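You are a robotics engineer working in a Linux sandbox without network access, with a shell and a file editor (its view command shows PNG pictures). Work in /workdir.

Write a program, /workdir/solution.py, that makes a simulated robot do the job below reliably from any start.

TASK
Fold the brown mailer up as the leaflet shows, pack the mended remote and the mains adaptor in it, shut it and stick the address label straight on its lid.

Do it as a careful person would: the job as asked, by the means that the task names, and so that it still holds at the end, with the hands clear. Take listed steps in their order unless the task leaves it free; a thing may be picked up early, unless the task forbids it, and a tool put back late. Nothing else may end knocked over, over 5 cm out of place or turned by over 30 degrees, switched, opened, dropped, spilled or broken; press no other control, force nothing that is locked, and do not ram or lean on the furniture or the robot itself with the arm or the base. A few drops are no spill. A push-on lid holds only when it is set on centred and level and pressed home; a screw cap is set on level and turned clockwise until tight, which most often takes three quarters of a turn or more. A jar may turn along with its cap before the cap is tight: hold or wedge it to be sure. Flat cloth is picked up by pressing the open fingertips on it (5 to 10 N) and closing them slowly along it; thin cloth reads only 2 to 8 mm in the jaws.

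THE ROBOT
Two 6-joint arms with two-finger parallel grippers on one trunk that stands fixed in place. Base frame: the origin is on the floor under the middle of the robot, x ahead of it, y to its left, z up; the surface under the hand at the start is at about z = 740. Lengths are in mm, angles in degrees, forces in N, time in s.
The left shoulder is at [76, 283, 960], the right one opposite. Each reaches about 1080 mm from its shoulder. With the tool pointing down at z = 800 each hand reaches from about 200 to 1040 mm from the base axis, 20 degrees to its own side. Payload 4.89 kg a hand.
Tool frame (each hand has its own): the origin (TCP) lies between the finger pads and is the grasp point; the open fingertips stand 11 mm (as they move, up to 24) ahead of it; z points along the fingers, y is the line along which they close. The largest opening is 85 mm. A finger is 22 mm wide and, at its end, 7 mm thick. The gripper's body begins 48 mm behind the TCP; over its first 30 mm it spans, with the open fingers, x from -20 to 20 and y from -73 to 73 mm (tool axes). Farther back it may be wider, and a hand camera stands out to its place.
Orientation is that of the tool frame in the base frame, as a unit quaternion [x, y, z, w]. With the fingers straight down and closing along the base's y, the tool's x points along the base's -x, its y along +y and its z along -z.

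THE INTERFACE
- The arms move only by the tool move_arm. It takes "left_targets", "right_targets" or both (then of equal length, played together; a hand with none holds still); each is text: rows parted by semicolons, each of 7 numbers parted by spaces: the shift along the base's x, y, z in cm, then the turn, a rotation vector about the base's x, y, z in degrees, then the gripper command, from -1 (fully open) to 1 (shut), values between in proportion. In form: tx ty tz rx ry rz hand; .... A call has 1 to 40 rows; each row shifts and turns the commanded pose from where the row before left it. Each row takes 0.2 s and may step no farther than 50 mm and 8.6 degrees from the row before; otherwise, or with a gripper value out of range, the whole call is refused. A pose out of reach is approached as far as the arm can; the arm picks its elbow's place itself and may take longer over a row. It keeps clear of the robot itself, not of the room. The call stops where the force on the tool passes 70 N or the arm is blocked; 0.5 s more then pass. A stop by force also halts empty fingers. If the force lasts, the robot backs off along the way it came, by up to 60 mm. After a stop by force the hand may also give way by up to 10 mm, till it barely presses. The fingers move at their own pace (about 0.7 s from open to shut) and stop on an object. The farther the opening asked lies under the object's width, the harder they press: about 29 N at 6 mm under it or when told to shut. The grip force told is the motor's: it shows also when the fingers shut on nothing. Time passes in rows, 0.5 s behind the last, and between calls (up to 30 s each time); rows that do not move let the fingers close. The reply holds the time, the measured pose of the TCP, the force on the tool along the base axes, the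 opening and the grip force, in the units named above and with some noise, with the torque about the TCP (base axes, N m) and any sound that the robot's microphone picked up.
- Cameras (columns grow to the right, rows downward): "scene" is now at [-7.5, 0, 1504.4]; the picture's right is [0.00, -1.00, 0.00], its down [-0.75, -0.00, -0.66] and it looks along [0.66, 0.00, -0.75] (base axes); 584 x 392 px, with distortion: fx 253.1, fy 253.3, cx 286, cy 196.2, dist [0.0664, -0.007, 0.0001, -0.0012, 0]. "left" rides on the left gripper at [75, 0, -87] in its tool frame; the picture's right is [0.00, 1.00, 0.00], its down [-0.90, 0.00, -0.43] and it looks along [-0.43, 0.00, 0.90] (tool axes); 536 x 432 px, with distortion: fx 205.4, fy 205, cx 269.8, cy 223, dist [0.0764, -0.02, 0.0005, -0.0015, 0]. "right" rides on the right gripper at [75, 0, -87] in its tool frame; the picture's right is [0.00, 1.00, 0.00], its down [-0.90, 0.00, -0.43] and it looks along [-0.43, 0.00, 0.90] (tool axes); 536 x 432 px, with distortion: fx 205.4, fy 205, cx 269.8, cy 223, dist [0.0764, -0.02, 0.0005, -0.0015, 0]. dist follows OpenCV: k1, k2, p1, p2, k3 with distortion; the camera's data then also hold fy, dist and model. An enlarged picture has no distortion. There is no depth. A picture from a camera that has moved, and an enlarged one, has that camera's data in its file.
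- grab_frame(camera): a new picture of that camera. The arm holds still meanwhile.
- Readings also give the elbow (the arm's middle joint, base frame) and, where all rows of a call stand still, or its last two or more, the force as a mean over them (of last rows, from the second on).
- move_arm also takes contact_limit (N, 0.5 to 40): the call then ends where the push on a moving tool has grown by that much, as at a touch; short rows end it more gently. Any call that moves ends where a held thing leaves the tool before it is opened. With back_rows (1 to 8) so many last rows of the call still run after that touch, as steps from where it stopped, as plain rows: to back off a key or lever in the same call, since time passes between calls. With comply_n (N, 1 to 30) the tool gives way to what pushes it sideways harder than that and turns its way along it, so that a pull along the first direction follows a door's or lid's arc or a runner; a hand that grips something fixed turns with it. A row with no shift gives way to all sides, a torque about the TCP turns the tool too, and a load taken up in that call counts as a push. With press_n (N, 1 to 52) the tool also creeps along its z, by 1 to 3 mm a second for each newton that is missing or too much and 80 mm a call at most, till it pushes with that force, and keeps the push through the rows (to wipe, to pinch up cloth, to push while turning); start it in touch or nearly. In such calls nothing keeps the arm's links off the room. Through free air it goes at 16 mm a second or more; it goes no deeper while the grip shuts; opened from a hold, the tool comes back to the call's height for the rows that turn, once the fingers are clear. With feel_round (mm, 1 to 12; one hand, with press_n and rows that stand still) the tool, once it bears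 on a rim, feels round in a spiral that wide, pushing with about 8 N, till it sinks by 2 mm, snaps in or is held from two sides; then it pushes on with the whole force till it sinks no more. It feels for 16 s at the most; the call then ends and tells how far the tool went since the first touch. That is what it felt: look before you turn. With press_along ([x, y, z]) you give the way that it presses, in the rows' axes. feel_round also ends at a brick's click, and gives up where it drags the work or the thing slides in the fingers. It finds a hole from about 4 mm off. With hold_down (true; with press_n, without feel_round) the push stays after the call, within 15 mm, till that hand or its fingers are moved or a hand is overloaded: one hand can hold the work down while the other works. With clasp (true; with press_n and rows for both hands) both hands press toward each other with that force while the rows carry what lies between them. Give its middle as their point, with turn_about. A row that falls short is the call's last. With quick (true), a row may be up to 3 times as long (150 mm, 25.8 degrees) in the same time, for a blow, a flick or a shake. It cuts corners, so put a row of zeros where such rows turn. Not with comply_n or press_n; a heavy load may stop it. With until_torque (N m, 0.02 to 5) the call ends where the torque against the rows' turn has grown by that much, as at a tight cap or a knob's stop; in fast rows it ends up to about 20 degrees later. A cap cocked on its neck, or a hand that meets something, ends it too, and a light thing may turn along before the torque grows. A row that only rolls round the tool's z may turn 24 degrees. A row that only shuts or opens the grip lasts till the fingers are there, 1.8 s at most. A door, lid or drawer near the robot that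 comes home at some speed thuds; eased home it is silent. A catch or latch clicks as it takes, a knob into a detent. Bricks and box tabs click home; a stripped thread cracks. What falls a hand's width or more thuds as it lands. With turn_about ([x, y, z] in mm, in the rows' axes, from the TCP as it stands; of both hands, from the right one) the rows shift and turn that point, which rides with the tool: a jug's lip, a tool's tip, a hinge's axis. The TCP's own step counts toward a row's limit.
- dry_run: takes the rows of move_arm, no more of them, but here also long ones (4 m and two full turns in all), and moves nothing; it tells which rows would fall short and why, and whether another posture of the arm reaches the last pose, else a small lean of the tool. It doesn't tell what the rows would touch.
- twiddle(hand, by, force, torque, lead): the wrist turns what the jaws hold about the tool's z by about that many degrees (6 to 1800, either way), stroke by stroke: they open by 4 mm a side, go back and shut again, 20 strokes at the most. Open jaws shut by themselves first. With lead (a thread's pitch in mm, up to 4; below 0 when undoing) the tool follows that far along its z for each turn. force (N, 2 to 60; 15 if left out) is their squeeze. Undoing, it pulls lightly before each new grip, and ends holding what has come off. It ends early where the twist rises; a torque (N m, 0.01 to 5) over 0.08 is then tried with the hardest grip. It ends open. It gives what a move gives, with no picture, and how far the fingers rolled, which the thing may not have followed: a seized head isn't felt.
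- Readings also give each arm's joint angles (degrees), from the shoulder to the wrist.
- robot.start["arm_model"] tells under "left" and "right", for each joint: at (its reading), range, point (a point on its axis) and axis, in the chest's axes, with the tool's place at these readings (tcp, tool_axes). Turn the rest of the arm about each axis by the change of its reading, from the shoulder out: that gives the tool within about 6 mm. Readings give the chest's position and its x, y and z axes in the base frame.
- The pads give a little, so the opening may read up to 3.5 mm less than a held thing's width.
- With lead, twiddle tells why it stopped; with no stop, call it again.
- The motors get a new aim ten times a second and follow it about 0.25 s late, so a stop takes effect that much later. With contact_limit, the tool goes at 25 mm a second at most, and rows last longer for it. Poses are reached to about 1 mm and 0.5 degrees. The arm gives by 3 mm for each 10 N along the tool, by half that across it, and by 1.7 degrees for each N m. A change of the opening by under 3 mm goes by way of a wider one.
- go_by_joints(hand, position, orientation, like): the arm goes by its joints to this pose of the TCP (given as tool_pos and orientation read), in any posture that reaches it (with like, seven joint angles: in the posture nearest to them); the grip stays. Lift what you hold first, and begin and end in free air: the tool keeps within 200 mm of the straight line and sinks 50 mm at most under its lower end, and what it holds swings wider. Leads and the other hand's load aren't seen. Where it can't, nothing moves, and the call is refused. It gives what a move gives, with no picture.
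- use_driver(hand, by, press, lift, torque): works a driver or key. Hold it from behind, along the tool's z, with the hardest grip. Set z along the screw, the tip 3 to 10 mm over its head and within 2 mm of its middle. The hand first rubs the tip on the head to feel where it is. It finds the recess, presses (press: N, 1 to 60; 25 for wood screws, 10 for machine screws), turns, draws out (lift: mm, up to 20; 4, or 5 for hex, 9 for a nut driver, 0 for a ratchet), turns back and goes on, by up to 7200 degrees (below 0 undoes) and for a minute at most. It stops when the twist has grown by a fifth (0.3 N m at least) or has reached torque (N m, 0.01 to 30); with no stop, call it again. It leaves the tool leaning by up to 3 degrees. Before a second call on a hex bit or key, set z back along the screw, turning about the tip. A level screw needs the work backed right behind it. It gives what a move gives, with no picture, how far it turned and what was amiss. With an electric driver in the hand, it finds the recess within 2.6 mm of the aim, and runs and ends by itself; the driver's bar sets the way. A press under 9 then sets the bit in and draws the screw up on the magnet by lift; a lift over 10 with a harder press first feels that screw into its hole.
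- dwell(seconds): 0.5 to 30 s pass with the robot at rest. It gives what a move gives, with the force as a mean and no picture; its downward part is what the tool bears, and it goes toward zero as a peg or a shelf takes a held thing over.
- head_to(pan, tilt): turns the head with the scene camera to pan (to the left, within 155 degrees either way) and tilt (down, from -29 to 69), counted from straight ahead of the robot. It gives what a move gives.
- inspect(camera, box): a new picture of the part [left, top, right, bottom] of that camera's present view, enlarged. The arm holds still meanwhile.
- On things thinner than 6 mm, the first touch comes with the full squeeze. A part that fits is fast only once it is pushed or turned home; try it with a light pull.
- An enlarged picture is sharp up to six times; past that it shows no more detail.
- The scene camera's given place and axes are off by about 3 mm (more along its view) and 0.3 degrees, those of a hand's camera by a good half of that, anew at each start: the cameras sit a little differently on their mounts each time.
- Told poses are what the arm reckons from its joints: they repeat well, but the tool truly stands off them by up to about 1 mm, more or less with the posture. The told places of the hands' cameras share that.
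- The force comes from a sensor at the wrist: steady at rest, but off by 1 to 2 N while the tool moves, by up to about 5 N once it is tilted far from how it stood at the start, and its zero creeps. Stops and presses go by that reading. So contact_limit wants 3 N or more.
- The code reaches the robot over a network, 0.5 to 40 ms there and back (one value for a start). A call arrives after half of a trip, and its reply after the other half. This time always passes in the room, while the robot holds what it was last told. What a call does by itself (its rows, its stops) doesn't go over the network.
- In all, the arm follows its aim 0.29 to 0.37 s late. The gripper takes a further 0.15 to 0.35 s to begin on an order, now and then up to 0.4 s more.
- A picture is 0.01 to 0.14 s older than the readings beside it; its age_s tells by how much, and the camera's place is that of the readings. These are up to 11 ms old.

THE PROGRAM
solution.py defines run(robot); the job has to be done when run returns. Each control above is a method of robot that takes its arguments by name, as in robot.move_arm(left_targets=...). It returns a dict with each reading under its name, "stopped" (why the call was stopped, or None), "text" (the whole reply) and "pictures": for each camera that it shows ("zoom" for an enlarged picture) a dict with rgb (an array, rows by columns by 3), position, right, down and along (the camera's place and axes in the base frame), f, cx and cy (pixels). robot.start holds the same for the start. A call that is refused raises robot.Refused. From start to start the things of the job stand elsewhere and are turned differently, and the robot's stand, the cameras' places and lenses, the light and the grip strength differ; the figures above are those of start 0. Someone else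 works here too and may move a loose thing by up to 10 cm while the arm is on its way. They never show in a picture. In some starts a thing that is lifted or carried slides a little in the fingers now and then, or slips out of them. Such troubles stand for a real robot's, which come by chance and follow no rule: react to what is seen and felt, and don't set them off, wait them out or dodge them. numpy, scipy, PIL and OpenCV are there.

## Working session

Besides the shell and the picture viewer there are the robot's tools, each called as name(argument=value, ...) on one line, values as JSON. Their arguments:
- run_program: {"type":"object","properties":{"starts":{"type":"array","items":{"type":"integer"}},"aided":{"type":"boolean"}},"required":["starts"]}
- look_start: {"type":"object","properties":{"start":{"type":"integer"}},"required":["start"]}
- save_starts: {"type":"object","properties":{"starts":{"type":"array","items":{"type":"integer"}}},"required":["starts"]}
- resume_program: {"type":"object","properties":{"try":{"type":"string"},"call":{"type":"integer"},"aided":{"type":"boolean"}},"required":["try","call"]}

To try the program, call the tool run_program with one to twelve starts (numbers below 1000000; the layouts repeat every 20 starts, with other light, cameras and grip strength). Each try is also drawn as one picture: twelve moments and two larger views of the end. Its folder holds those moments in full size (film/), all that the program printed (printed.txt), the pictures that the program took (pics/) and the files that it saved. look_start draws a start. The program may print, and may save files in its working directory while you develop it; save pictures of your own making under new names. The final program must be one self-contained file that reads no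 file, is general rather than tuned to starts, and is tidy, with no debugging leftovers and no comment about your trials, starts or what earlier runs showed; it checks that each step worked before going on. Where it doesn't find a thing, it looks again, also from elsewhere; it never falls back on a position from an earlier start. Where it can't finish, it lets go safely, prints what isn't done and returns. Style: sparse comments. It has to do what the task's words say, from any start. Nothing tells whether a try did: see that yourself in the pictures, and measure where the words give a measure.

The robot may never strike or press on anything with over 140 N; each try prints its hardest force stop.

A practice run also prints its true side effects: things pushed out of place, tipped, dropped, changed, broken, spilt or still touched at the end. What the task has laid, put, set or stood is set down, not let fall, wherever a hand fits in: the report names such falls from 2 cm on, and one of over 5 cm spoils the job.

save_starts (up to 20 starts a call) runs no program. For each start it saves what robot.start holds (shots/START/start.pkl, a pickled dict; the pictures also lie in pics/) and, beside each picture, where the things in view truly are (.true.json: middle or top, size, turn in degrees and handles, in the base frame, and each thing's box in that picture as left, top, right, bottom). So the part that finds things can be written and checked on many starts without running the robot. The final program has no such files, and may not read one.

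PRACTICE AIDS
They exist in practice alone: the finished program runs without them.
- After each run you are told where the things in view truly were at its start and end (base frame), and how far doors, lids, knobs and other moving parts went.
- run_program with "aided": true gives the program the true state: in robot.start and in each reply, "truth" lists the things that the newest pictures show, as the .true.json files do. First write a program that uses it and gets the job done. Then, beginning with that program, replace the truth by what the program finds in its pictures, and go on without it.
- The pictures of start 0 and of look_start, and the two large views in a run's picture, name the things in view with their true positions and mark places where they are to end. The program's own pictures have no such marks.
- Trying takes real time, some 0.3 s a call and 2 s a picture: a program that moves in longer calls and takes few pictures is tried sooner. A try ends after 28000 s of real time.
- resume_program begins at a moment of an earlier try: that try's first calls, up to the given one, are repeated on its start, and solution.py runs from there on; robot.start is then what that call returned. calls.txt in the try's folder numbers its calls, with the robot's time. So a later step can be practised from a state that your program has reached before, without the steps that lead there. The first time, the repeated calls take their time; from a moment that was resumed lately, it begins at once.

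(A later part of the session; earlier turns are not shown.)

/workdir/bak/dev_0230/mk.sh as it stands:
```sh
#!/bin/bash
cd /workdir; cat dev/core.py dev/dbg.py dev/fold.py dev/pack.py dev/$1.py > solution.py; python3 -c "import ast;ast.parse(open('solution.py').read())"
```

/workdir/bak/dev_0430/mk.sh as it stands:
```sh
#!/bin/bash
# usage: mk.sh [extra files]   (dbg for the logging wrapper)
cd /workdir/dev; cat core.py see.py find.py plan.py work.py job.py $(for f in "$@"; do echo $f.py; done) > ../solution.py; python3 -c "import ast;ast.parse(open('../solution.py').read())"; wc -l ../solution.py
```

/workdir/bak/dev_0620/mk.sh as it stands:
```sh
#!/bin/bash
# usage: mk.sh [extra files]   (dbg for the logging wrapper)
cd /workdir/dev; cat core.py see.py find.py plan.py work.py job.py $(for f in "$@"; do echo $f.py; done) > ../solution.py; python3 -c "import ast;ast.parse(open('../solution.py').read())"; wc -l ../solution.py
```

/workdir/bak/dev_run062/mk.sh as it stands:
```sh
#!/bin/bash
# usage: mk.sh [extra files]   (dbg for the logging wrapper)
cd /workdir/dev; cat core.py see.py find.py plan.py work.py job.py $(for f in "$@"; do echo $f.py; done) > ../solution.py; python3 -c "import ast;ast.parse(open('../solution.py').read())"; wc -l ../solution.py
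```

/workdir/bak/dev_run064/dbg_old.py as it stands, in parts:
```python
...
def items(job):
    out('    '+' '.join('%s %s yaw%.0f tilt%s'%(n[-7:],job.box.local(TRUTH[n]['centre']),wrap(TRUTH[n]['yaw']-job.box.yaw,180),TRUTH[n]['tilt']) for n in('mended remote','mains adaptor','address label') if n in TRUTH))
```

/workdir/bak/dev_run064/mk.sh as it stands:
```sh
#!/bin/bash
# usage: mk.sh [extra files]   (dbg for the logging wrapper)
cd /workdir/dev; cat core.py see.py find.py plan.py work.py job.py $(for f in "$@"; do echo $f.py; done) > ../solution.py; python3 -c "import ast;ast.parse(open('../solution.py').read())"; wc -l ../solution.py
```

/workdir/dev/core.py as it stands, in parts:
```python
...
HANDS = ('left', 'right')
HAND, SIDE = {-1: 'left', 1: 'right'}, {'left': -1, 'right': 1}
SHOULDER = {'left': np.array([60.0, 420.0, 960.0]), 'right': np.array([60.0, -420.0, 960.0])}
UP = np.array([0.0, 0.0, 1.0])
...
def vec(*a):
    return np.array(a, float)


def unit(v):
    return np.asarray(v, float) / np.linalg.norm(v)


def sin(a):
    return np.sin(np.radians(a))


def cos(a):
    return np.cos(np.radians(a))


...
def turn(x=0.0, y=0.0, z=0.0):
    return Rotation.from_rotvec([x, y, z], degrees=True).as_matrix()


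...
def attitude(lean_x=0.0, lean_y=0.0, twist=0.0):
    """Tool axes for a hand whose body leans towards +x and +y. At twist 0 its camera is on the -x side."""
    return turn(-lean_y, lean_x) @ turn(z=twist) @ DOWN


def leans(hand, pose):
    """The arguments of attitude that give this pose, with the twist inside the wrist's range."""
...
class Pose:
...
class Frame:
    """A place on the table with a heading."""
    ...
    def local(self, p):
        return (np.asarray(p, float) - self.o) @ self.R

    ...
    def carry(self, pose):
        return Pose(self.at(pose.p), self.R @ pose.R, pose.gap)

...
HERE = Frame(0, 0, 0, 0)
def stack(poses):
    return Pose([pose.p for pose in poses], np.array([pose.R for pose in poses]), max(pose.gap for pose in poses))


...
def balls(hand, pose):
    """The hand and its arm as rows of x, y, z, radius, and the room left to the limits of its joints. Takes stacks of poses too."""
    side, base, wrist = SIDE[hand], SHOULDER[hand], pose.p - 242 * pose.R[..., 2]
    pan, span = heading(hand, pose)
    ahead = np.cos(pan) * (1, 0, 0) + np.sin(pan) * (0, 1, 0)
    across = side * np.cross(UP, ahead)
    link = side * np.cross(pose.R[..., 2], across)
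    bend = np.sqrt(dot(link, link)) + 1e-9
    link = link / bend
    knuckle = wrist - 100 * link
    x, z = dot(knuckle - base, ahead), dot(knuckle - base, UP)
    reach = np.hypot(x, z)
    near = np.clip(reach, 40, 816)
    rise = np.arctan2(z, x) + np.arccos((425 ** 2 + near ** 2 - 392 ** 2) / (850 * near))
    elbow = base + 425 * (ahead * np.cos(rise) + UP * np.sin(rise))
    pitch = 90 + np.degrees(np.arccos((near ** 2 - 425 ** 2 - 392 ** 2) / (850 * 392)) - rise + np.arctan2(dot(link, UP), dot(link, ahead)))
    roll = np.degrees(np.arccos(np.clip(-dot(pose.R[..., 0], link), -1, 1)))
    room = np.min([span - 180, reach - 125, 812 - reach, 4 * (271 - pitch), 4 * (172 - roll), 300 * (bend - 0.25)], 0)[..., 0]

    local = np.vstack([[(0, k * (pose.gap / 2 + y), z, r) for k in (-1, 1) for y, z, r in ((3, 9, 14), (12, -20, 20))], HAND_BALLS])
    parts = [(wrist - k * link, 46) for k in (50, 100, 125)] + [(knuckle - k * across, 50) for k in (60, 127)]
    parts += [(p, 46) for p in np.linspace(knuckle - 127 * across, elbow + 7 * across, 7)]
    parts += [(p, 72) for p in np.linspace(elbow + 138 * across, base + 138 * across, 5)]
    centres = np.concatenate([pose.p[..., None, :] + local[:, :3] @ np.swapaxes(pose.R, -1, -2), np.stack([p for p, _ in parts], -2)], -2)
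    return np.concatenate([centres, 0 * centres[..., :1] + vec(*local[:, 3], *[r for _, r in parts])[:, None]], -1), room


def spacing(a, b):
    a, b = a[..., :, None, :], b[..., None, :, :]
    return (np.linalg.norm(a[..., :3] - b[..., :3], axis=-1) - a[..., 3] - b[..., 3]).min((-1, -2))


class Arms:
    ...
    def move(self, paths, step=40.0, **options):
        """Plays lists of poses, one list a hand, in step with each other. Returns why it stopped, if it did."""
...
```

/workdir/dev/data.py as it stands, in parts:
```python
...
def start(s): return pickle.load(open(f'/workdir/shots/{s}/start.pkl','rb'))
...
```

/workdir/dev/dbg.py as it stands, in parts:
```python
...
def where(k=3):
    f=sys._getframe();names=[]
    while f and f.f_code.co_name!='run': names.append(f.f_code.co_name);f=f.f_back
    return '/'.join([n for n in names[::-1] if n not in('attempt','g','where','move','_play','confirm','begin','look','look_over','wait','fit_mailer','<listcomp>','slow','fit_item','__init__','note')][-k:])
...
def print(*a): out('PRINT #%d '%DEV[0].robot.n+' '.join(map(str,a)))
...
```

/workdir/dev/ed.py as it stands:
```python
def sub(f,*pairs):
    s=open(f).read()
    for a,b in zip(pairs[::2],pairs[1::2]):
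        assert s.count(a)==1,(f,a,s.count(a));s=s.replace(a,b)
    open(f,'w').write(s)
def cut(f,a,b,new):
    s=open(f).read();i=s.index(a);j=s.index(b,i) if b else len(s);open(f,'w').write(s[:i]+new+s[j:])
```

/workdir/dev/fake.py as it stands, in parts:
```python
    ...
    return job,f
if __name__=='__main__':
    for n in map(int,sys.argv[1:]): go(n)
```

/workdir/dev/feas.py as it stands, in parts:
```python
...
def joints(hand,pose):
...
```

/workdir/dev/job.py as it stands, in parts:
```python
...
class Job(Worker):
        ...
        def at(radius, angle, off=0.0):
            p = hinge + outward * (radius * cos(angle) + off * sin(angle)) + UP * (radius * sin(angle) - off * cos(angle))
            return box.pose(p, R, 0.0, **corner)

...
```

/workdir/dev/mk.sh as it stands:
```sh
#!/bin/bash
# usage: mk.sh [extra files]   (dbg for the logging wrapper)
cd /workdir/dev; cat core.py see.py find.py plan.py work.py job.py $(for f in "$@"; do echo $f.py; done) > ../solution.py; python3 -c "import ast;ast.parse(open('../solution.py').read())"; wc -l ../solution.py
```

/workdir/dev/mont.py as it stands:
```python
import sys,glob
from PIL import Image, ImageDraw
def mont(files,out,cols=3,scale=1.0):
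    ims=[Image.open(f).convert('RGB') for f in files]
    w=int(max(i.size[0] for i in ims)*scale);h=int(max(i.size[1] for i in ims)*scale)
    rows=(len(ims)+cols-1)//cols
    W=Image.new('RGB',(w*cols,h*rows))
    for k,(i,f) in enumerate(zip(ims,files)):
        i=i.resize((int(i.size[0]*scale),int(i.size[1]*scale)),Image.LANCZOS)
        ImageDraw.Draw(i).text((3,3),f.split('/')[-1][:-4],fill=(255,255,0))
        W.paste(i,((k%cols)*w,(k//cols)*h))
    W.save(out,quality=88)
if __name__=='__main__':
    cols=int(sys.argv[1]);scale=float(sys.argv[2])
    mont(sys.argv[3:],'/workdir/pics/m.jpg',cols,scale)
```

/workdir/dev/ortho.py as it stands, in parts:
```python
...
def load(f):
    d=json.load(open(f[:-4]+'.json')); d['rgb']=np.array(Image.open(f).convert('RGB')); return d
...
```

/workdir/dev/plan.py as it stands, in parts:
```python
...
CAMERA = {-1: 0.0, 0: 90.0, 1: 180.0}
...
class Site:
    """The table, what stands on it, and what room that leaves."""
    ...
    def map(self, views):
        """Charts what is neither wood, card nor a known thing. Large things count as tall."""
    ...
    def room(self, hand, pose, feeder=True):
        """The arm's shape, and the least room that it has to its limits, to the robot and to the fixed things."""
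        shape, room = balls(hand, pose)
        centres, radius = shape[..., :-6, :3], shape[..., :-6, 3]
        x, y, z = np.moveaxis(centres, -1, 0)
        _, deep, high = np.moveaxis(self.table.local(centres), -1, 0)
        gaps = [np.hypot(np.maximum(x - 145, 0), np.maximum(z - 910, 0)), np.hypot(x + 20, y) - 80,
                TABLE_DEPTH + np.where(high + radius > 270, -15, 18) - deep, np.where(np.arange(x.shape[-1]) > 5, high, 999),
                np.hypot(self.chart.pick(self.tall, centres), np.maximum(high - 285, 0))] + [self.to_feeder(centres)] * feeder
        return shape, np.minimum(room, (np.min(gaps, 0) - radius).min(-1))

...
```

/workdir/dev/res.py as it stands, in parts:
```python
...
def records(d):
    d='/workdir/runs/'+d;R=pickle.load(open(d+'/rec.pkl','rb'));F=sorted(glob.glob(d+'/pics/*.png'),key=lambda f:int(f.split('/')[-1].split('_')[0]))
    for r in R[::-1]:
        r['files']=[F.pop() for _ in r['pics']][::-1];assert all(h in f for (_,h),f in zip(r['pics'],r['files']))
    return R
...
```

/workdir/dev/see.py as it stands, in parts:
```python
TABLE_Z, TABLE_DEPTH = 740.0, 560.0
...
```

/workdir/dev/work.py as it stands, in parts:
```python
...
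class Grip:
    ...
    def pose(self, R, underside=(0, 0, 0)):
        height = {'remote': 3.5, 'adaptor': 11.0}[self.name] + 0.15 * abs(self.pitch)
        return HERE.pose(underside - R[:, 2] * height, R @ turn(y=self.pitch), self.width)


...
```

```bash
cd /workdir/dev; grep -l dry_run *.py; grep -h 'out of reach' ../runs/06[0-7]*/log.txt | cut -c1-180 | head; grep -rl 'dry_run' ../runs/*/calls.txt | head; python3 - <<'E'
from off import *
b=Frame(419,-263,740,-130)
for nm,h,p in (('53','right',b.pose((29.5,0,15),attitude(22,0,0))),('53b','right',b.carry(HERE.pose((40,0,3),attitude(22,0,180),x=11))),('53c','right',b.carry(HERE.pose((40,0,3),attitude(22,0,CAMERA[1]),x=11)))):
    sh,room=balls(h,p);print(nm,p.p,room);print(sh[9:27].round().astype(int).tolist())
E
```

```text
e2.py
 !#544 pick/seek/travel right hand out of reach, approached as far as the : row 4 (row 4: the arm would meet the other arm; short by 17.0 mm and 2.0 degrees)
 !#549 recover/withdraw/let_go left hand out of reach, approached as far as the a: row 1 (row 1: the arm would meet the other arm; short by 10.0 mm and 0.0 degrees)
PRINT #445 Stopped: the remote is out of reach. Not done: pack the remote, pack the adaptor, shut the lid, stick the label on, press the label down.
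../runs/004_start0/calls.txt
53 [ 394.3 -292.5  777.3] 26.63171230167299
[[347, -348, 958, 44], [336, -362, 1002, 48], [330, -369, 1026, 44], [420, -262, 899, 25], [399, -287, 893, 22], [350, -345, 859, 25], [289, -348, 994, 46], [241, -334, 986, 46], [218, -327, 982, 46], [224, -391, 986, 50], [205, -456, 986, 50], [205, -456, 986, 46], [197, -453, 1050, 46], [188, -451, 1115, 46], [180, -448, 1180, 46], [171, -446, 1245, 46], [162, -443, 1309, 46], [154, -440, 1374, 46]]
53b [ 394.1 -292.7  769.4] 25.226402156641342
[[347, -349, 950, 44], [336, -362, 994, 48], [330, -370, 1018, 44], [322, -379, 830, 25], [339, -358, 848, 22], [389, -299, 876, 25], [288, -348, 986, 46], [241, -334, 978, 46], [217, -327, 974, 46], [224, -392, 978, 50], [205, -456, 978, 50], [205, -456, 978, 46], [200, -454, 1043, 46], [195, -453, 1108, 46], [190, -451, 1173, 46], [184, -450, 1238, 46], [179, -448, 1303, 46], [174, -447, 1369, 46]]
53c [ 394.1 -292.7  769.4] 25.226402156641342
[[347, -349, 950, 44], [336, -362, 994, 48], [330, -370, 1018, 44], [322, -379, 830, 25], [339, -358, 848, 22], [389, -299, 876, 25], [288, -348, 986, 46], [241, -334, 978, 46], [217, -327, 974, 46], [224, -392, 978, 50], [205, -456, 978, 50], [205, -456, 978, 46], [200, -454, 1043, 46], [195, -453, 1108, 46], [190, -451, 1173, 46], [184, -450, 1238, 46], [179, -448, 1303, 46], [174, -447, 1369, 46]]
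```

View /workdir/runs/068_start49/film.png

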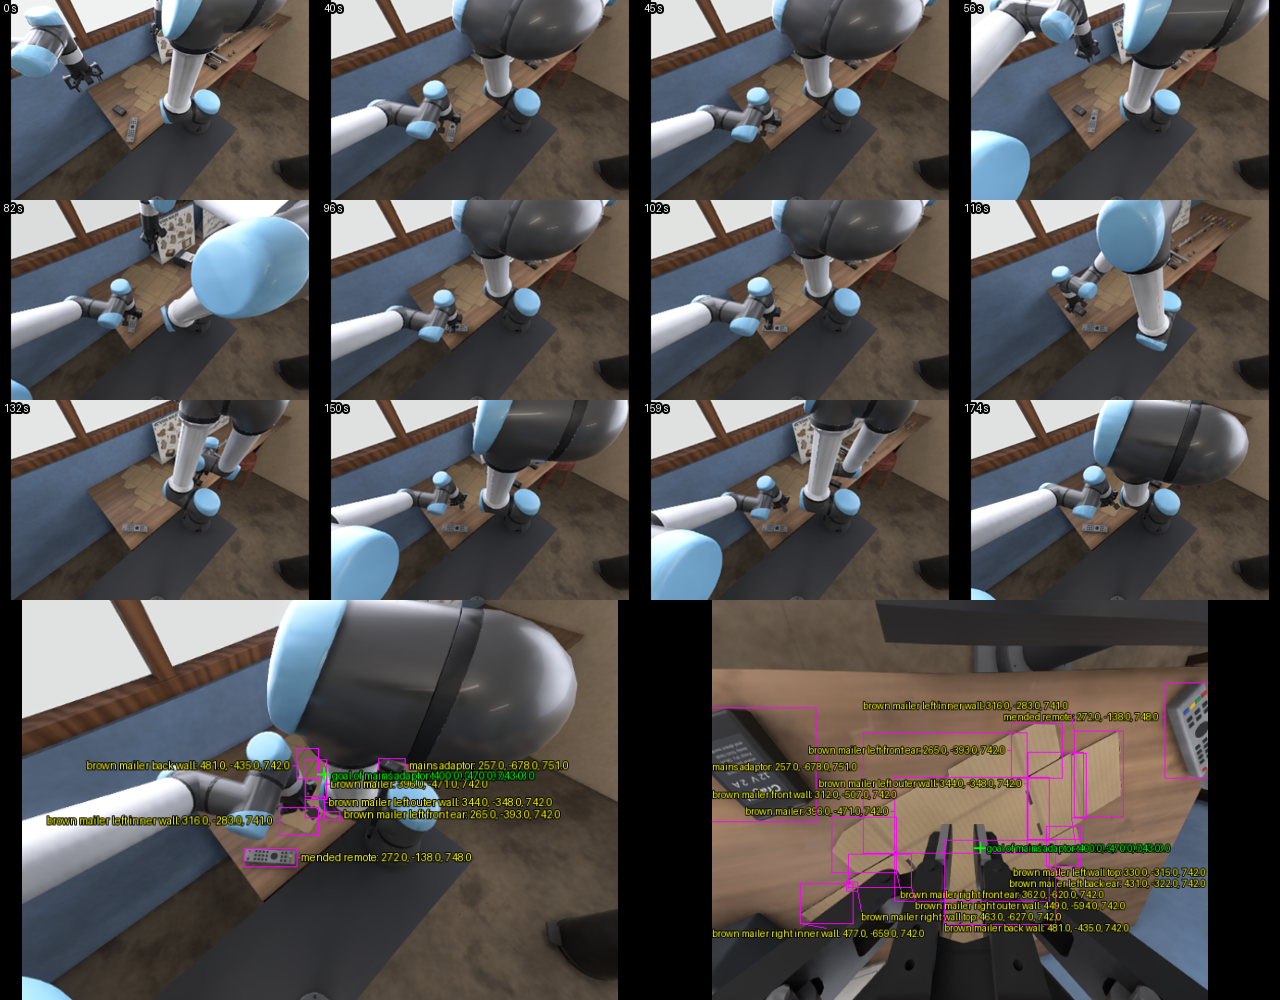

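```bash
cd /workdir/dev; cat > x.py <<'E'

def run(robot):
    import pickle
    job=_Job(robot);arms=job.arms;rng=np.random.default_rng(1);data=[]
    rest={h:Frame(*SHOULDER[h][:2],TABLE_Z,-SIDE[h]*25).pose((450,0,320),attitude()) for h in HANDS}
    arms.move(rest)
    def sample(h,p):
        lean=rng.uniform(0,1)**1.5*50;a=rng.uniform(0,360);R=attitude(lean*cos(a),lean*sin(a),rng.uniform(0,360))
        return HERE.pose(p,R,rng.choice([0,0,40,80]))
    def probe(goals):
        P={}
        for h,g in goals.items():
            a,b=(vec(*e.p,*leans(h,e),e.gap) for e in (arms.aim[h],g))
            P[h]=[Pose(x[:3],attitude(*x[3:6]),x[6]) for x in (a+(b-a)*(1-(1-t)**1.8) for t in np.linspace(0,1,31))]
        try: r=robot.dry_run(**{h+'_targets':';'.join(map(Pose.row,p,p[1:])) for h,p in P.items()})
        except robot.Refused as e: r={'text':'REFUSED '+str(e)}
        data.append(({h:[(q.p,q.R,q.gap) for q in p] for h,p in P.items()},{k:v for k,v in r.items() if k!='pictures'}))
    while len(data)<350:
        h=HANDS[len(data)%2];a=rng.uniform(-75,75);r=rng.uniform(120,400)
        g=sample(h,SHOULDER[h]*(1,1,0)+(r*cos(a),r*sin(a),rng.choice([750,800,850,950,1060])))
        sh,room=balls(h,g)
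        if -25<room<60 and sh[:15,0].min()>120: probe({h:g})
    while len(data)<900:
        c=vec(rng.uniform(280,750),rng.uniform(-560,300),0);a=rng.normal(90,40);d=rng.uniform(40,170)*vec(cos(a),sin(a),0);z=rng.choice([750,800,850,950,1060])
        g={h:sample(h,c-SIDE[h]*d+UP*(z if rng.uniform()<.6 else rng.choice([750,800,850,950,1060]))) for h in HANDS}
        (a,l),(b,r)=(balls(h,g[h]) for h in HANDS)
        if min(l,r)>35 and min(a[:20,0].min(),b[:20,0].min())>200 and -35<spacing(a,b)<15: probe(g)
    pickle.dump((data,{h:(arms.aim[h].p,arms.aim[h].R) for h in HANDS},robot.start['arm_model']),open('dry.pkl','wb'))
E
./mk.sh dbg x
```

```text
1711 ../solution.py
```

run_program(starts=[13], aided=true)

```text
start 13: the program ran to its end; ended at 32 s after 901 calls; force stops 0; side effects: none; picture: runs/069_start13/film.png
truly, at the start (base frame, mm): brown mailer middle [363.0, -377.0, 741.0], turned -59.0 degrees; mended remote middle [424.0, -71.0, 748.0], turned -133.0 degrees; brown mailer inside top [367.0, -375.0, 743.0], turned -59.0 degrees; mains adaptor middle [621.0, -112.0, 751.0], turned 135.0 degrees; address label middle [431.0, -730.0, 815.0], turned -55.0 degrees; brown mailer right inner wall middle [469.0, -553.0, 741.0], turned to 0.0 degrees (shut 90.0, open 0.0); brown mailer right wall top middle [451.0, -522.0, 741.0], turned to 0.0 degrees (shut 90.0, open 0.0); brown mailer right outer wall middle [432.0, -492.0, 741.0], turned to -0.0 degrees (shut 90.0, open 0.0); label feeder middle [461.0, -709.0, 777.0], turned -55.0 degrees; brown mailer right front ear middle [350.0, -530.0, 741.0], turned to -0.0 degrees (shut 90.0, open 0.0); brown mailer right back ear middle [504.0, -437.0, 741.0], turned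 to 0.0 degrees (shut 90.0, open 0.0); brown mailer front wall middle [285.0, -425.0, 741.0], turned to 0.0 degrees (shut 90.0, open 0.0); brown mailer right lid wing middle [578.0, -381.0, 741.0], turned to 0.0 degrees (shut 90.0, open 0.0); brown mailer back wall middle [442.0, -330.0, 741.0], turned to -0.0 degrees (shut 90.0, open 0.0); leaflet middle [682.0, -758.0, 882.0], turned -83.0 degrees; brown mailer left lid wing middle [460.0, -186.0, 741.0], turned to 0.0 degrees (shut 90.0, open 0.0)
truly, at the end (base frame, mm): brown mailer middle [363.0, -377.0, 741.0], turned -59.0 degrees; mended remote middle [424.0, -71.0, 748.0], turned -133.0 degrees; brown mailer inside top [367.0, -375.0, 743.0], turned -59.0 degrees; mains adaptor middle [621.0, -112.0, 751.0], turned 135.0 degrees; address label middle [431.0, -730.0, 815.0], turned -55.0 degrees; label feeder middle [461.0, -709.0, 777.0], turned -55.0 degrees; brown mailer right inner wall middle [469.0, -553.0, 741.0], turned to 0.0 degrees (shut 90.0, open 0.0); brown mailer right wall top middle [451.0, -522.0, 741.0], turned to 0.0 degrees (shut 90.0, open 0.0); leaflet middle [682.0, -758.0, 882.0], turned -83.0 degrees; brown mailer right outer wall middle [432.0, -492.0, 741.0], turned to -0.0 degrees (shut 90.0, open 0.0); brown mailer right front ear middle [350.0, -530.0, 741.0], turned to -0.0 degrees (shut 90.0, open 0.0); brown mailer right back ear middle [504.0, -437.0, 741.0], turned to 0.0 degrees (shut 90.0, open 0.0); brown mailer right lid wing middle [578.0, -381.0, 741.0], turned to 0.0 degrees (shut 90.0, open 0.0); brown mailer front wall middle [285.0, -425.0, 741.0], turned to 0.0 degrees (shut 90.0, open 0.0); mast strap middle [505.0, -880.0, 747.0], turned 0.0 degrees; brown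 mailer back wall middle [442.0, -330.0, 741.0], turned to -0.0 degrees (shut 90.0, open 0.0)
truly, parts that move: brown mailer right inner wall turns from 90 (shut) to 0 (open) degrees: 0 at the start, 0 to 0 on the way, 0 at the end; brown mailer right wall top turns from 90 (shut) to 0 (open) degrees: 0 at the start, 0 to 0 on the way, 0 at the end; brown mailer right outer wall turns from 90 (shut) to 0 (open) degrees: -0 at the start, -0 to -0 on the way, -0 at the end; brown mailer right front ear turns from 90 (shut) to 0 (open) degrees: -0 at the start, -0 to -0 on the way, -0 at the end; brown mailer right back ear turns from 90 (shut) to 0 (open) degrees: 0 at the start, 0 to 0 on the way, 0 at the end; brown mailer front wall turns from 90 (shut) to 0 (open) degrees: 0 at the start, 0 to 0 on the way, 0 at the end; brown mailer right lid wing turns from 90 (shut) to 0 (open) degrees: 0 at the start, 0 to 0 on the way, 0 at the end; brown mailer back wall turns from 90 (shut) to 0 (open) degrees: -0 at the start, -0 to -0 on the way, -0 at the end
```

```bash
cd /workdir/dev; python3 - <<'E'
import pickle,re,collections
D,rest,model=pickle.load(open('../runs/069_start13/dry.pkl','rb'))
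seen=collections.Counter();ex={}
for P,r in D:
    k=re.sub(r'[-\d.]+','#',r['text'])[:260];k=re.sub(r'(#, )+','',k);seen[k]+=1;ex[k]=r
for k,n in seen.most_common(7): print(n,ex[k]['text'][:420].replace('\n',' | '))
print(len(seen));print({k:str(v)[:80] for k,v in ex[seen.most_common(2)[1][0]].items()})
print(collections.Counter(w for P,r in D for w in re.findall(r'row \d+: ([^;]*);',r['text'])))
E
```

```text
673 every row is in reach
47 left hand would fall short: row 29 (row 29: the arm would meet the other arm; short by 4.0 mm and 1.0 degrees; another posture of the arm reaches the last pose)
42 left hand would fall short: row 23, 24, 25, 26, 27 (row 23: the arm would meet the robot's body; short by 4.0 mm and 1.0 degrees; no clear posture reaches the last pose from here; it does with the tool turned by [7.0, 13.0, -2.0] degrees about the base axes)
30 right hand would fall short: row 25, 26, 27, 28, 29, 30 (row 25: the arm would meet the robot's body; short by 4.0 mm and 2.0 degrees; no clear posture reaches the last pose from here; it does with the tool turned by [13.0, -6.0, 5.0] degrees about the base axes)
17 right hand would fall short: row 15, 16, 17, 18, 19, 20, 21, 22, 23, 24, 25, 26, 27, 28, 29, 30 (row 15: the arm would meet the robot's body; short by 21.0 mm and 7.0 degrees; another posture of the arm reaches the last pose)
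15 right hand would fall short: row 26 (row 26: the arm would meet the other arm; short by 4.0 mm and 0.0 degrees; another posture of the arm reaches the last pose)
13 left hand would fall short: row 20, 21, 22, 23, 24, 25, 26, 27, 28 (row 20: the arm would meet the robot's body; short by 10.0 mm and 2.0 degrees; another posture of the arm reaches the last pose)
27
{'stopped': 'None', 'text': 'left hand would fall short: row 29 (row 29: the arm would meet the other arm; sh', 'left hand would fall short': 'row 29 (row 29: the arm would meet the other arm; short by 4.0 mm and 1.0 degree', 'truth': "[{'name': 'brown mailer', 'centre': [363.0, -377.0, 741.0], 'size': [201.0, 118."}
Counter({'the arm would meet the other arm': 137, "the arm would meet the robot's body": 119, 'joint 6 at its end (1 is at the shoulder)': 4})
```

```bash
cd /workdir/dev; cat > t22.py <<'E'
from off import *
import collections
D,rest,model=pickle.load(open('../runs/069_start13/dry.pkl','rb'))
N=['f']*4+['link','link','g70','g112','g150','g195','w242','w268','cam','cam2','blk','k50','k100','k125','n60','n127']+['fa%d'%k for k in range(7)]+['ua%d'%k for k in range(5)]
def S(P): return {h:stack([Pose(*q) for q in p]) for h,p in P.items()}
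def first(r):
    m=re.findall(r'row (\d+): ([^;]*); short by ([\d.]+)',r['text'])
    return min(((int(a),b,float(c)) for a,b,c in m),default=None)
def gaps(a,b): return np.linalg.norm(a[:,None,:3]-b[None,:,:3],axis=-1)-a[:,None,3]-b[None,:,3]
if __name__=='__main__':
    T=collections.defaultdict(list);G=collections.defaultdict(list)
    for P,r in D:
        f=first(r);s=S(P)
        if len(P)==1:
            (h,p),=s.items();sh,room=balls(h,p)
            def m(k):
                base=vec((*SHOULDER[h],72),(*SHOULDER[h]-UP*90,72));B=np.vstack([sh[k,27:],base]);g=gaps(sh[k,:18],B);i,j=np.unravel_index(g.argmin(),g.shape)
                c=sh[k,:-6];x,y,z=c[:,:3].T;e=min((np.hypot(np.maximum(x-145,0),np.maximum(z-910,0))-c[:,3]).min(),(np.hypot(x+20,y)-80-c[:,3]).min())
                return g.min(),N[i]+'-'+(N[27:]+['base','base2'])[j],min(e,room[k])
            if f and 'body' in f[1]:
                g,n,e=m(f[0]);T[n].append((int(g+f[2]*.7),int(e)))
            elif not f: g,n,e=m(30);G[n].append(int(g))
    for n in sorted({*T,*G}): print(n,'bad',sorted(T[n])[::-1][:9],'good',sorted(G[n])[:6])
    T=collections.defaultdict(list);G=collections.defaultdict(list)
    for P,r in D:
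        f=first(r);s=S(P)
        if len(P)==2:
            a,b=(balls(h,s[h])[0] for h in HANDS)
            def m(k):
                g=gaps(a[k],b[k]);i,j=np.unravel_index(g.argmin(),g.shape);return g.min(),'-'.join(sorted((re.sub(r'(fa|ua)\d',r'\1',N[i]),re.sub(r'(fa|ua)\d',r'\1',N[j]))))
            if f and 'other' in f[1]: g,n=m(f[0]-1);T[n].append(int(g))
            elif not f: g,n=m(30);G[n].append(int(g))
    for n in sorted(T,key=lambda n:-max(T[n])): print(n,'bad',sorted(T[n])[::-1][:9],'good',sorted(G[n])[:5])
E
python3 t22.py | cut -c1-200
```

```text
blk-ua4 bad [(21, 12), (20, 10), (18, 10), (17, 11), (17, 7)] good [21, 91, 122]
cam-base bad [(10, 28)] good []
cam-ua3 bad [] good [104]
cam-ua4 bad [(24, -1), (13, 21), (10, 44), (8, 53), (8, 23), (7, 17), (4, 41), (4, 39), (4, 23)] good [0, 3, 9, 18, 30, 45]
f-base bad [] good [89, 120, 126, 154]
f-base2 bad [(55, 1)] good []
f-ua3 bad [(12, 28)] good []
f-ua4 bad [(97, 0), (96, 7), (86, 0), (71, 2), (57, 16), (15, 4), (12, 28), (9, 27), (-4, 35)] good [-14, -7, -5, -2, 4, 7]
k125-ua1 bad [] good [221, 221, 225, 241]
k125-ua2 bad [] good [146, 153, 160, 162, 170, 176]
k125-ua3 bad [(78, -24), (28, -20), (26, -24), (17, 18), (13, 24), (13, 18), (13, 8), (12, 20), (11, 28)] good [1, 2, 4, 4, 4, 4]
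k125-ua4 bad [(11, 22), (11, 16), (10, 24), (10, 19), (8, 22), (5, 19), (5, 19), (5, 8), (4, 16)] good [16, 25, 36]
link-ua4 bad [(81, 17), (16, 18), (15, 20), (13, 11), (13, 0), (11, 11), (10, 24), (9, 43), (8, 63)] good [9, 24, 30, 33, 50, 51]
ua-w268 bad [38] good [-24, -16, -15, 1, 3]
ua-w242 bad [35, 25, -2, -5] good []
k100-ua bad [31, 1] good []
link-n127 bad [18] good []
cam-ua bad [17, 5] good []
blk-w268 bad [14, 3] good [-8]
f-w268 bad [14, 12, -6, -22, -24] good [-22, -17, -10, -8, -5]
k125-ua bad [14] good [8, 9, 14]
k50-ua bad [12, 2] good [6, 11, 12]
k50-w268 bad [11, 0, 0, -1, -2, -3] good [-32, -31, -22, -5, 5]
k125-w268 bad [11, 10, 5, 2, 1, -1, -2, -3, -5] good [-21, -19, -18, -14, -12]
k100-w268 bad [10, 0, -2, -5, -5, -8] good [-34, -28, -28, -10, 3]
link-w242 bad [4, -2, -5] good [-33, -11, -9, 0, 5]
k125-n60 bad [4] good []
g150-k50 bad [3] good []
g195-link bad [3, 0, -2] good [-16, 7, 10, 11]
cam-w242 bad [2, -3, -5, -8, -11] good [-23, -16, -6, -4, -1]
k125-link bad [2, -4, -7] good [-6, -1, 11, 13]
blk-k50 bad [2] good [-3]
g195-w268 bad [1, 0, -6] good [-29, -27, -14, -12, -9]
g150-k125 bad [0, -6] good [7]
blk-w242 bad [-1] good [-22, 3, 14]
cam-g195 bad [-2] good [-32, -16, -12, -5, -5]
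w242-w268 bad [-2, -2, -3, -7, -9] good [-33, -24, -16, -11, -10]
cam-cam bad [-2, -7] good [-33, -30, -21, -20, -17]
cam-w268 bad [-3, -4, -5, -12, -13, -13] good [-31, -21, -11, -7, -2]
k100-w242 bad [-4, -6, -6, -10] good [-11, -4, 0, 9, 10]
g195-w242 bad [-4, -5] good [-24, 12]
g150-w268 bad [-4] good [-33, 9]
g195-k50 bad [-5] good []
cam-k50 bad [-6] good [-14]
k50-w242 bad [-6, -7, -8] good [-33, -24, -9, -7, -1]
cam2-k125 bad [-6] good []
cam-k125 bad [-6] good [3, 14]
k125-w242 bad [-7, -9, -11] good [-29, -27, -12, -11, -3]
blk-g112 bad [-7] good [-15, 9]
g195-k100 bad [-9] good [-25, -4]
link-link bad [-10] good [-33, -23, -21, -19, -14]
cam2-link bad [-16] good []
cam-cam2 bad [-28] good [-33, -32, -30, -29, -28]
```

```bash
cd /workdir/dev; cat > t23.py <<'E'
from t22 import *
from scipy.optimize import minimize
def centres(h,p):
    sh,room=balls(h,p);c=sh[...,:3];base=SHOULDER[h]
    ua=np.stack([c[:,27]+(c[:,31]-c[:,27])*t for t in np.linspace(0,1,9)],1)
    ex=np.stack([(c[:,26]+c[:,27])/2,(c[:,31]+base)/2,base+0*c[:,0],base-UP*80+0*c[:,0]],1)
    x,y,z=np.moveaxis(c[:,:-6],-1,0);e=np.min([np.hypot(np.maximum(x-145,0),np.maximum(z-910,0)),np.hypot(x+20,y)-80]-sh[:,:-6,3],(0,2))
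    return np.concatenate([c[:,:27],ua,ex],1),sh[0,:27,3],e,room
names=['f0','f1','f0','f1']+N[4:20]+['fa0']+['fa']*5+['fa6']+['ua0']+['ua']*6+['ua7','ua8','el','sh','base','base']
U=sorted(set(names),key=names.index);idx=np.array([U.index(n) for n in names])
rows=[]
for P,r in D:
    f=first(r);s=S(P)
    if f and 'joint' in f[1]: continue
    C={h:centres(h,s[h]) for h in s};r0=next(iter(C.values()))[1]
    def dist(a,b): return np.linalg.norm(a[:,None]-b[None],axis=-1)
    for k,bad in ([(f[0],1),(f[0]-2,0)] if f else [(30,0),(26,0)]):
        if len(s)==1:
            c,_,e,room=next(iter(C.values()))
            if bad and (e[k]<12 or room[k]<-15): continue
            d=np.full((40,40),999.);d[:18,27:]=dist(c[k,:18],c[k,27:]);d[:,36]=999;rows.append((d+(f[2]*.6 if bad else 0),bad,0))
        elif not(bad and 'body' in f[1]): rows.append((dist(C['left'][0][k],C['right'][0][k])+(f[2]*.6 if bad else 0),bad,1))
Dm=np.array([r[0] for r in rows]);B=np.array([r[1] for r in rows]);K=np.array([r[2] for r in rows])
full=np.r_[r0,[72]*9,60,65,65,65];x0=np.array([full[names.index(n)] for n in U]+[10.,5.])
def g(x):
    r=x[idx];G=(Dm-r[:,None]-r[None]).reshape(len(B),-1);a=G.argmin(1);return G[np.arange(len(B)),a]-x[-2:][K],a
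def loss(x):
    v,a=g(x);z=v*(2*B-1)/4;w=np.where(B,3,1);L=(w*np.logaddexp(0,z)).sum()+((x-x0)**2).sum()/120
    dz=-w/(1+np.exp(-z))*(2*B-1)/4;gr=(x-x0)/60
    np.add.at(gr,idx[a//40],dz);np.add.at(gr,idx[a%40],dz);np.add.at(gr,len(x)-2+K,dz);return L,gr
def show(x):
    v,a=g(x)
    for k in (0,1):
        o=np.argsort(-v*(B==1)*(K==k))[:9];print('kind',k,'bad',[(int(v[i]),names[a[i]//40],names[a[i]%40]) for i in o]);print('  good pct',np.percentile(v[(B==0)&(K==k)],[0,1,5,10]).round(), 'bad pct',np.percentile(v[(B==1)&(K==k)],[5,50,95]).round())
show(x0);x=minimize(loss,x0,jac=True,method='L-BFGS-B').x;print({n:(int(a),round(b)) for n,a,b in zip(U+['own','other'],x0,x)});show(x)
E
python3 t23.py 2>&1 | cut -c1-700
```

```text
kind 0 bad [(86, 'f0', 'ua8'), (86, 'f0', 'ua8'), (76, 'f0', 'ua8'), (70, 'link', 'ua8'), (61, 'f0', 'ua8'), (46, 'f1', 'ua8'), (14, 'cam', 'ua8'), (11, 'blk', 'ua8'), (10, 'blk', 'ua8')]
  good pct [-25. -15.  -8.  -3.] bad pct [-16.  -6.  45.]
kind 1 bad [(23, 'ua0', 'w268'), (23, 'w242', 'ua'), (17, 'ua0', 'k100'), (10, 'n127', 'link'), (6, 'g195', 'link'), (2, 'cam', 'ua8'), (2, 'k125', 'ua7'), (1, 'k100', 'ua7'), (0, 'w242', 'ua7')]
  good pct [-63. -39. -33. -26.] bad pct [-27. -15.   3.]
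{'f0': (14, 10), 'f1': (20, 6), 'link': (24, 17), 'g70': (30, 12), 'g112': (40, 24), 'g150': (42, 33), 'g195': (44, 46), 'w242': (48, 46), 'w268': (44, 44), 'cam': (25, 14), 'cam2': (22, 5), 'blk': (25, 23), 'k50': (46, 45), 'k100': (46, 47), 'k125': (46, 42), 'n60': (50, 47), 'n127': (50, 77), 'fa0': (46, 46), 'fa': (46, 40), 'fa6': (46, 46), 'ua0': (72, 73), 'ua': (72, 88), 'ua7': (72, 71), 'ua8': (72, 95), 'el': (60, 60), 'sh': (65, 65), 'base': (65, 65), 'own': (10, 0), 'other': (5, -7)}
kind 0 bad [(77, 'f0', 'ua8'), (77, 'f0', 'ua8'), (67, 'f0', 'ua8'), (65, 'link', 'ua8'), (52, 'f0', 'ua8'), (42, 'link', 'ua8'), (12, 'cam', 'ua8'), (5, 'k125', 'ua'), (1, 'blk', 'ua8')]
  good pct [-34. -13.  -6.  -1.] bad pct [-14.  -5.  41.]
kind 1 bad [(20, 'ua', 'w268'), (19, 'w268', 'ua'), (14, 'ua', 'k100'), (12, 'w268', 'blk'), (10, 'w268', 'g150'), (9, 'w268', 'f0'), (9, 'cam', 'k125'), (9, 'blk', 'w242'), (9, 'f0', 'w268')]
  good pct [-41. -25. -10.  -3.] bad pct [-11.  -1.  10.]
```

```bash
cd /workdir/dev; cat > t24.py <<'E'
from t22 import *
for P,r in D:
    f=first(r);s=S(P)
    if not f or 'joint' in f[1]: continue
    k=f[0]
    if len(P)==1:
        (h,p),=s.items();sh,room=balls(h,p);B=np.vstack([np.linspace(sh[k,27],sh[k,31],9)]);g=gaps(sh[k,:18],B).min()
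        c=sh[k,:-6];x,y,z=c[:,:3].T;E=np.hypot(np.maximum(x-145,0),np.maximum(z-910,0))-c[:,3];i=E.argmin()
        if g>25 and room[k]>-15: print(h[0],'g%d e%d'%(g,E.min()),N[i],c[i].round().astype(int),'short',f[2],'room%d'%room[k])
    elif 'other' in f[1]:
        a,b=(balls(h,s[h])[0][k] for h in HANDS)
        for (a,b,h) in ((a,b,'left'),(b,a,'right')):
            ua=np.linspace(a[27],a[31],9);g=gaps(ua,b);i,j=np.unravel_index(g.argmin(),g.shape)
            if g.min()>8 and g.min()<spacing(a,b)+1:
                d=unit(a[27,:3]-a[31,:3]);ac=unit(a[31,:3]-SHOULDER[h]);o=b[j,:3]-a[27,:3]
                print('pair',h[0],i,N[j],int(g.min()),'from elbow: along %d across %d third %d'%(o@d,o@ac,o@np.cross(d,ac)),f[2])
E
python3 t24.py | cut -c1-150 | head -40
```

```text
l g61 e1 f [161 284 792  14] short 7.0 room39
l g84 e166 f [ 222  487 1074   14] short 4.0 room0
r g93 e170 f [ 235 -487 1071   14] short 5.0 room0
l g69 e151 f [ 207  497 1064   14] short 3.0 room2
l g77 e93 f [227 549 980  14] short 6.0 room17
r g25 e-20 f [ 141 -324  854   20] short 5.0 room47
r g73 e-24 link [135 -57 883  24] short 6.0 room6
l g53 e103 f [239 543 981  14] short 6.0 room16
l g94 e213 f [ 304  442 1073   14] short 4.0 room7
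pair l 0 k100 16 from elbow: along -22 across 82 third 103 11.0
pair l 0 w268 25 from elbow: along -22 across 115 third 78 5.0
pair r 1 w242 21 from elbow: along -79 across 130 third -46 11.0
```

```bash
cd /workdir/dev; python3 - <<'E'
from ed import *
sub('core.py',"reach - 125,","reach - 140,",
"parts += [(p, 72) for p in np.linspace(elbow + 138 * across, base + 138 * across, 5)]","parts += [(p, 76) for p in np.linspace(elbow + 160 * across, base + 138 * across, 7)]",
"    return np.concatenate([centres, 0 * centres[..., :1] + vec(*local[:, 3], *[r for _, r in parts])[:, None]], -1), room\n",
"    shape = np.concatenate([centres, 0 * centres[..., :1] + vec(*local[:, 3], *[r for _, r in parts])[:, None]], -1)\n    return shape, np.minimum(room, spacing(shape[..., 4:18, :], shape[..., -4:, :]) - 9)\n",
"and the room left to the limits of its joints.","and the room left to itself and its joints' limits.")
sub('plan.py',"shape[..., :-6, :3], shape[..., :-6, 3]","shape[..., :-8, :3], shape[..., :-8, 3]")
E
cat > t25.py <<'E'
from t22 import *
site=Site(Frame(3000,0,740,-90));site.table=Frame(3000,0,-2000,-90)
R={0:[[],[]],1:[[],[]]}
for P,r in D:
    f=first(r);s=S(P)
    if f and 'joint' in f[1]: continue
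    o=[site.room(h,p) for h,p in s.items()]
    m=np.min([x[1] for x in o]+([spacing(o[0][0],o[1][0])-8] if len(o)>1 else []),0)
    if f: R[len(o)-1][1].append(m[f[0]]+f[2]*.6)
    else: R[len(o)-1][0].append(m[30])
for k in R: print(k,'bad top',np.sort(R[k][1])[::-1][:10].round(),'median',np.median(R[k][1]).round(),'good pct',np.percentile(R[k][0],[1,10,25]).round())
E
python3 t25.py; grep -n '15:\|:15\|(15, 0)' *.py | grep -v '^t2\|^x.py\|^e' | cut -c1-140
```

```text
0 bad top [31. 21. 21. 21. 19. 10.  8.  7.  7.  6.] median -10.0 good pct [-24. -18.  -5.]
1 bad top [ 8.  3. -1. -3. -4. -4. -4. -5. -5. -8.] median -18.0 good pct [-42. -35. -25.]
dbg_old.py:17:            if r.get('stopped') and 'contact_limit' not in kw: out('  !STOP #%d '%s.n+r['stopped'][:150])
dbg_old.py:19:                if q not in s.start and q not in('taken','truth') and 'joints allow' not in q and 'tool_pos' not in q and 'tim
fake.py:60:    (a,l),(b,r)=(site.room(h,S[h],False) for h in HANDS);sp=np.minimum(spacing(a[:,15:],b),spacing(a,b[:,15:]))-10;hh=spacing(a[:
plan.py:100:        gaps = [spacing(a[..., i:, :], b[..., j:, :]) - 8 for (a, _), (b, _) in itertools.product(lefts, rights) for i, j in ((1
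t4.py:12:            if balls(h,g)[1]>15: break
```

```bash
cd /workdir/dev; cat >> t25.py <<'E'
for P,r in D:
    f=first(r);s=S(P)
    if f and len(s)==1 and 'body' in f[1]:
        (h,p),=s.items();sh,m=site.room(h,p);k=f[0]
        if m[k]+f[2]*.6>9:
            g=gaps(sh[k,:22],sh[k,27:]);i,j=np.unravel_index(g.argmin(),g.shape)
            print(h[0],int(m[k]),f,Pose(*P[h][k]).p.round(),leans(h,Pose(*P[h][k])).round(),N[i],j,int(g.min()),[int(x) for x in m[k-2:k+2]])
b=Frame(419,-263,740,-130)
print('53',site.room('right',b.pose((29.5,0,15),attitude(22,0,180)))[1])
print('43',[site.room('right',HERE.pose((284,-419,842),attitude(0,0,t),42))[1].round() for t in range(0,360,45)])
E
python3 t25.py | tail -n +3 | sed "s/the arm would meet the robot's body//"; cd /workdir/dev; python3 - <<'E'
from off import *
r=records('068_start49')[-1];print(r['where'],{h:(r['tools'][h][0].round(),leans(h,Pose(*r['tools'][h])).round()) for h in HANDS})
b=Frame(*r['box'])
for w in (3,50,90,114,150,260):
  L=b.pose((-204-3,-53,w),b.R.T@r['tools']['left'][1]);R=b.pose((12,-148,w),b.R.T@r['tools']['right'][1],28);print(w,spacing(balls('left',L)[0],balls('right',R)[0]).round())
E
```

```text
r 28 (28, "", 4.0) [ 241. -431. 1078.] [ -13.  -39. -165.] f 5 0 [32, 30, 28, 27]
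l 17 (20, "", 6.0) [230. 549. 989.] [  1.  -8. -72.] link 6 73 [32, 24, 17, 10]
r 12 (19, "", 10.0) [ 230. -442.  991.] [   4.  -16. -129.] f 6 -1 [32, 22, 12, 4]
l 16 (20, "", 6.0) [243. 520. 988.] [ -0.  -5. 190.] f 6 49 [32, 24, 16, 9]
l 14 (18, "", 11.0) [244. 416. 992.] [  3.  22. -21.] f 6 -16 [37, 25, 14, 5]
l 7 (25, "", 4.0) [ 304.  444. 1083.] [-17.  11. -83.] f 6 90 [16, 11, 7, 4]
53 -12.154263989230813
43 [np.float64(3.0), np.float64(3.0), np.float64(3.0), np.float64(2.0), np.float64(3.0), np.float64(3.0), np.float64(3.0), np.float64(-11.0)]
make_room/drag/drag/fix {'left': (array([ 375., -266.,  854.]), array([  2.,  15., -12.])), 'right': (array([ 347., -499.,  854.]), array([ -1., -15., -12.]))}
3 71.0
50 49.0
90 39.0
114 32.0
150 19.0
260 7.0
```

```bash
cd /workdir/dev; grep -E '^#(75|78|79|80) ' ../runs/068_start49/detail.txt | cut -c1-140; ls ../runs/068_start49 ../runs/068_start49/film | head -30 | tr '\n' ' '; python3 - <<'E'
from off import *
from t22 import gaps,N
r=records('068_start49')[-1];b=Frame(*r['box'])
import re
l=[x for x in open('../runs/068_start49/detail.txt') if x.startswith('#79 ')][0]
P={m[0]:vec(*map(float,m[1].split())) for m in re.findall(r' ([lr])\[([^]]*)\]',l)}
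for dy in (0,5,-5):
  L=b.pose(P['l'],turn(z=dy)@b.R.T@r['tools']['left'][1]);R=b.pose(P['r'],turn(z=dy)@b.R.T@r['tools']['right'][1],28)
  A,B=balls('left',L)[0],balls('right',R)[0];g=gaps(A,B);i,j=np.unravel_index(g.argmin(),g.shape);print(g.min(),N[i] if i<27 else i,j,A[i],B[j])
print(B[26:])
E
```

```text
#75 t163 make_room/drag/drag l[-215.8 -88. 4.4] F[-1 1 -1] g0.0 r[-0.4 -144.3 4.] F[-5 1 6] g7.7 box[-6.8 -39.9]+5.4 STOP row 3 (right hand)
#78 t168 recover/withdraw/rise l[-215.8 -87.3 88.9] F[-1 1 -3] g0.0 r[11.9 -148. 89.6] F[-1 -1 -1] g28.2 box[-6.8 -39.9]+5.4 
#79 t168 recover/withdraw/rise l[-215.7 -87.2 104.9] F[-1 1 -2] g0.0 r[12.1 -147.9 114.] F[-1 -1 -1] g28.2 box[-6.8 -39.9]+5.4 
#80 t169 overview/overview/travel l[-215.5 -87.1 104.9] F[-2 1 -2] g0.0 r[11.8 -148.2 113.7] F[-1 -1 0] g24.0 box[-6.8 -39.9]+5.4 STOP row 1
../runs/068_start49: calls.txt detail.txt film film.png log.txt pics printed.txt rec.pkl solution.py  ../runs/068_start49/film: 00_0s.png 01_40s.png 02_45s.png 03_56s.png 04_82s.png 05_96s.png 06_102s.png 07_116s.png 08_132s.png 09_150s.png 10_159s.png 11_174s.png 12.896379450959046 link 33 [ 281.2 -306.6  937.7   24. ] [ 184.  -359.5  960.    76. ]
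12.908620548322276 cam 32 [ 207.9 -243.8  961.1   25. ] [ 173.7 -331.3 1025.5   76. ]
11.880942071753367 link 33 [ 279.4 -305.9  937.7   24. ] [ 185.2 -362.   960.    76. ]
[[  -8.2 -256.1 1346.2   46. ]
 [ 130.6 -191.8 1346.2   76. ]
 [ 139.7 -220.1 1281.8   76. ]
 [ 148.8 -248.5 1217.5   76. ]
 [ 157.9 -276.9 1153.1   76. ]
 [ 167.  -305.2 1088.7   76. ]
 [ 176.1 -333.6 1024.4   76. ]
 [ 185.2 -362.   960.    76. ]]
```

```bash
cd /workdir/dev; sed -n '1,16p' ../runs/068_start43/detail.txt | sed -E 's/ box\[[^]]*\][-+.0-9]*//; s/l\[[^]]*\] F\[[^]]*\] g[0-9.]+ //' | cut -c1-150; cat ../runs/06[2-8]*/detail.txt | grep -o 'STOP row.*' | sed -E 's/[0-9]+/#/g; s/\((left|right) hand\)//' | cut -c1-60 | sort | uniq -c; cat ../runs/06[48]*/detail.txt | grep -E '^(\*\* )? ?pick (remote|adaptor)' | awk '{print $NF}' | sort | cut -c1-3 | uniq -c
```

```text
#1 t2 survey/survey/rise r[411.8 -565.5 1060.1] F[0 0 -1] g85.0 
#2 t4 survey/survey/travel r[418.3 -668.9 1119.9] F[0 0 0] g0.0 
#3 t5 survey/survey 
#6 t8 survey/survey/travel r[417.7 -569.1 1120.3] F[0 0 -1] g0.0 
#7 t9 survey/survey 
** survey/survey #9 t9 [2.2 1.6]-1.0>[1.8 -0.]-0.6 0.98/1007
 spot_item remote [0.6 -1.7]+0.2 0.98/294
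 spot_item adaptor [-1.7 -2.2]-1.1 0.83/202
** survey r[0.6 -1.7]+0.2 a[-1.7 -2.2]-1.1 l[-0. -2.1]+0.2 mounts [0.8 2.1 0.1 -0.1 0. -0.3] [1.6 2.3 0.8 0. 0.2 -0.]
#10 t40 park/pick/travel r[-120.1 -249.5 90.] F[0 1 -1] g66.5 
#11 t41 park/park/pick 
 pick remote [-1.6 0.4]+0.1 0.99/129
** JUMP #13 pick/settle/see mended remote [281.0, -109.0, 748.0]->[356.0, -94.0, 748.0] yaw 95.0->96.0
#13 t44 park/pick/settle r[-117.1 -249.5 50.1] F[0 0 -1] g66.5 
#14 t45 park/park/pick 
** pick remote [-1.5 76.5]-0.0 0.53/99
      9 STOP row # : the arm was blocked (arm near the other 
    146 STOP row # : the force on the tool changed by as mu 
    336 STOP row # : the force on the tool changed by as muc 
    156 STOP row # : the force on the tool changed by as much 
      7 STOP row # : the force on the tool passed its limit 
      2 STOP row # : the force on the tool passed its limit a 
      5 STOP row # : the held thing left the tool; the comm 
     66 STOP row # : the held thing left the tool; the comma 
      1 STOP row # : the held thing left the tool; the comma thud
     40 STOP row # : the held thing left the tool; the comman 
      3 0.0
      1 0.1
      1 0.4
      1 0.5
      3 0.7
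      7 0.8
    141 0.9
     31 1.0
```

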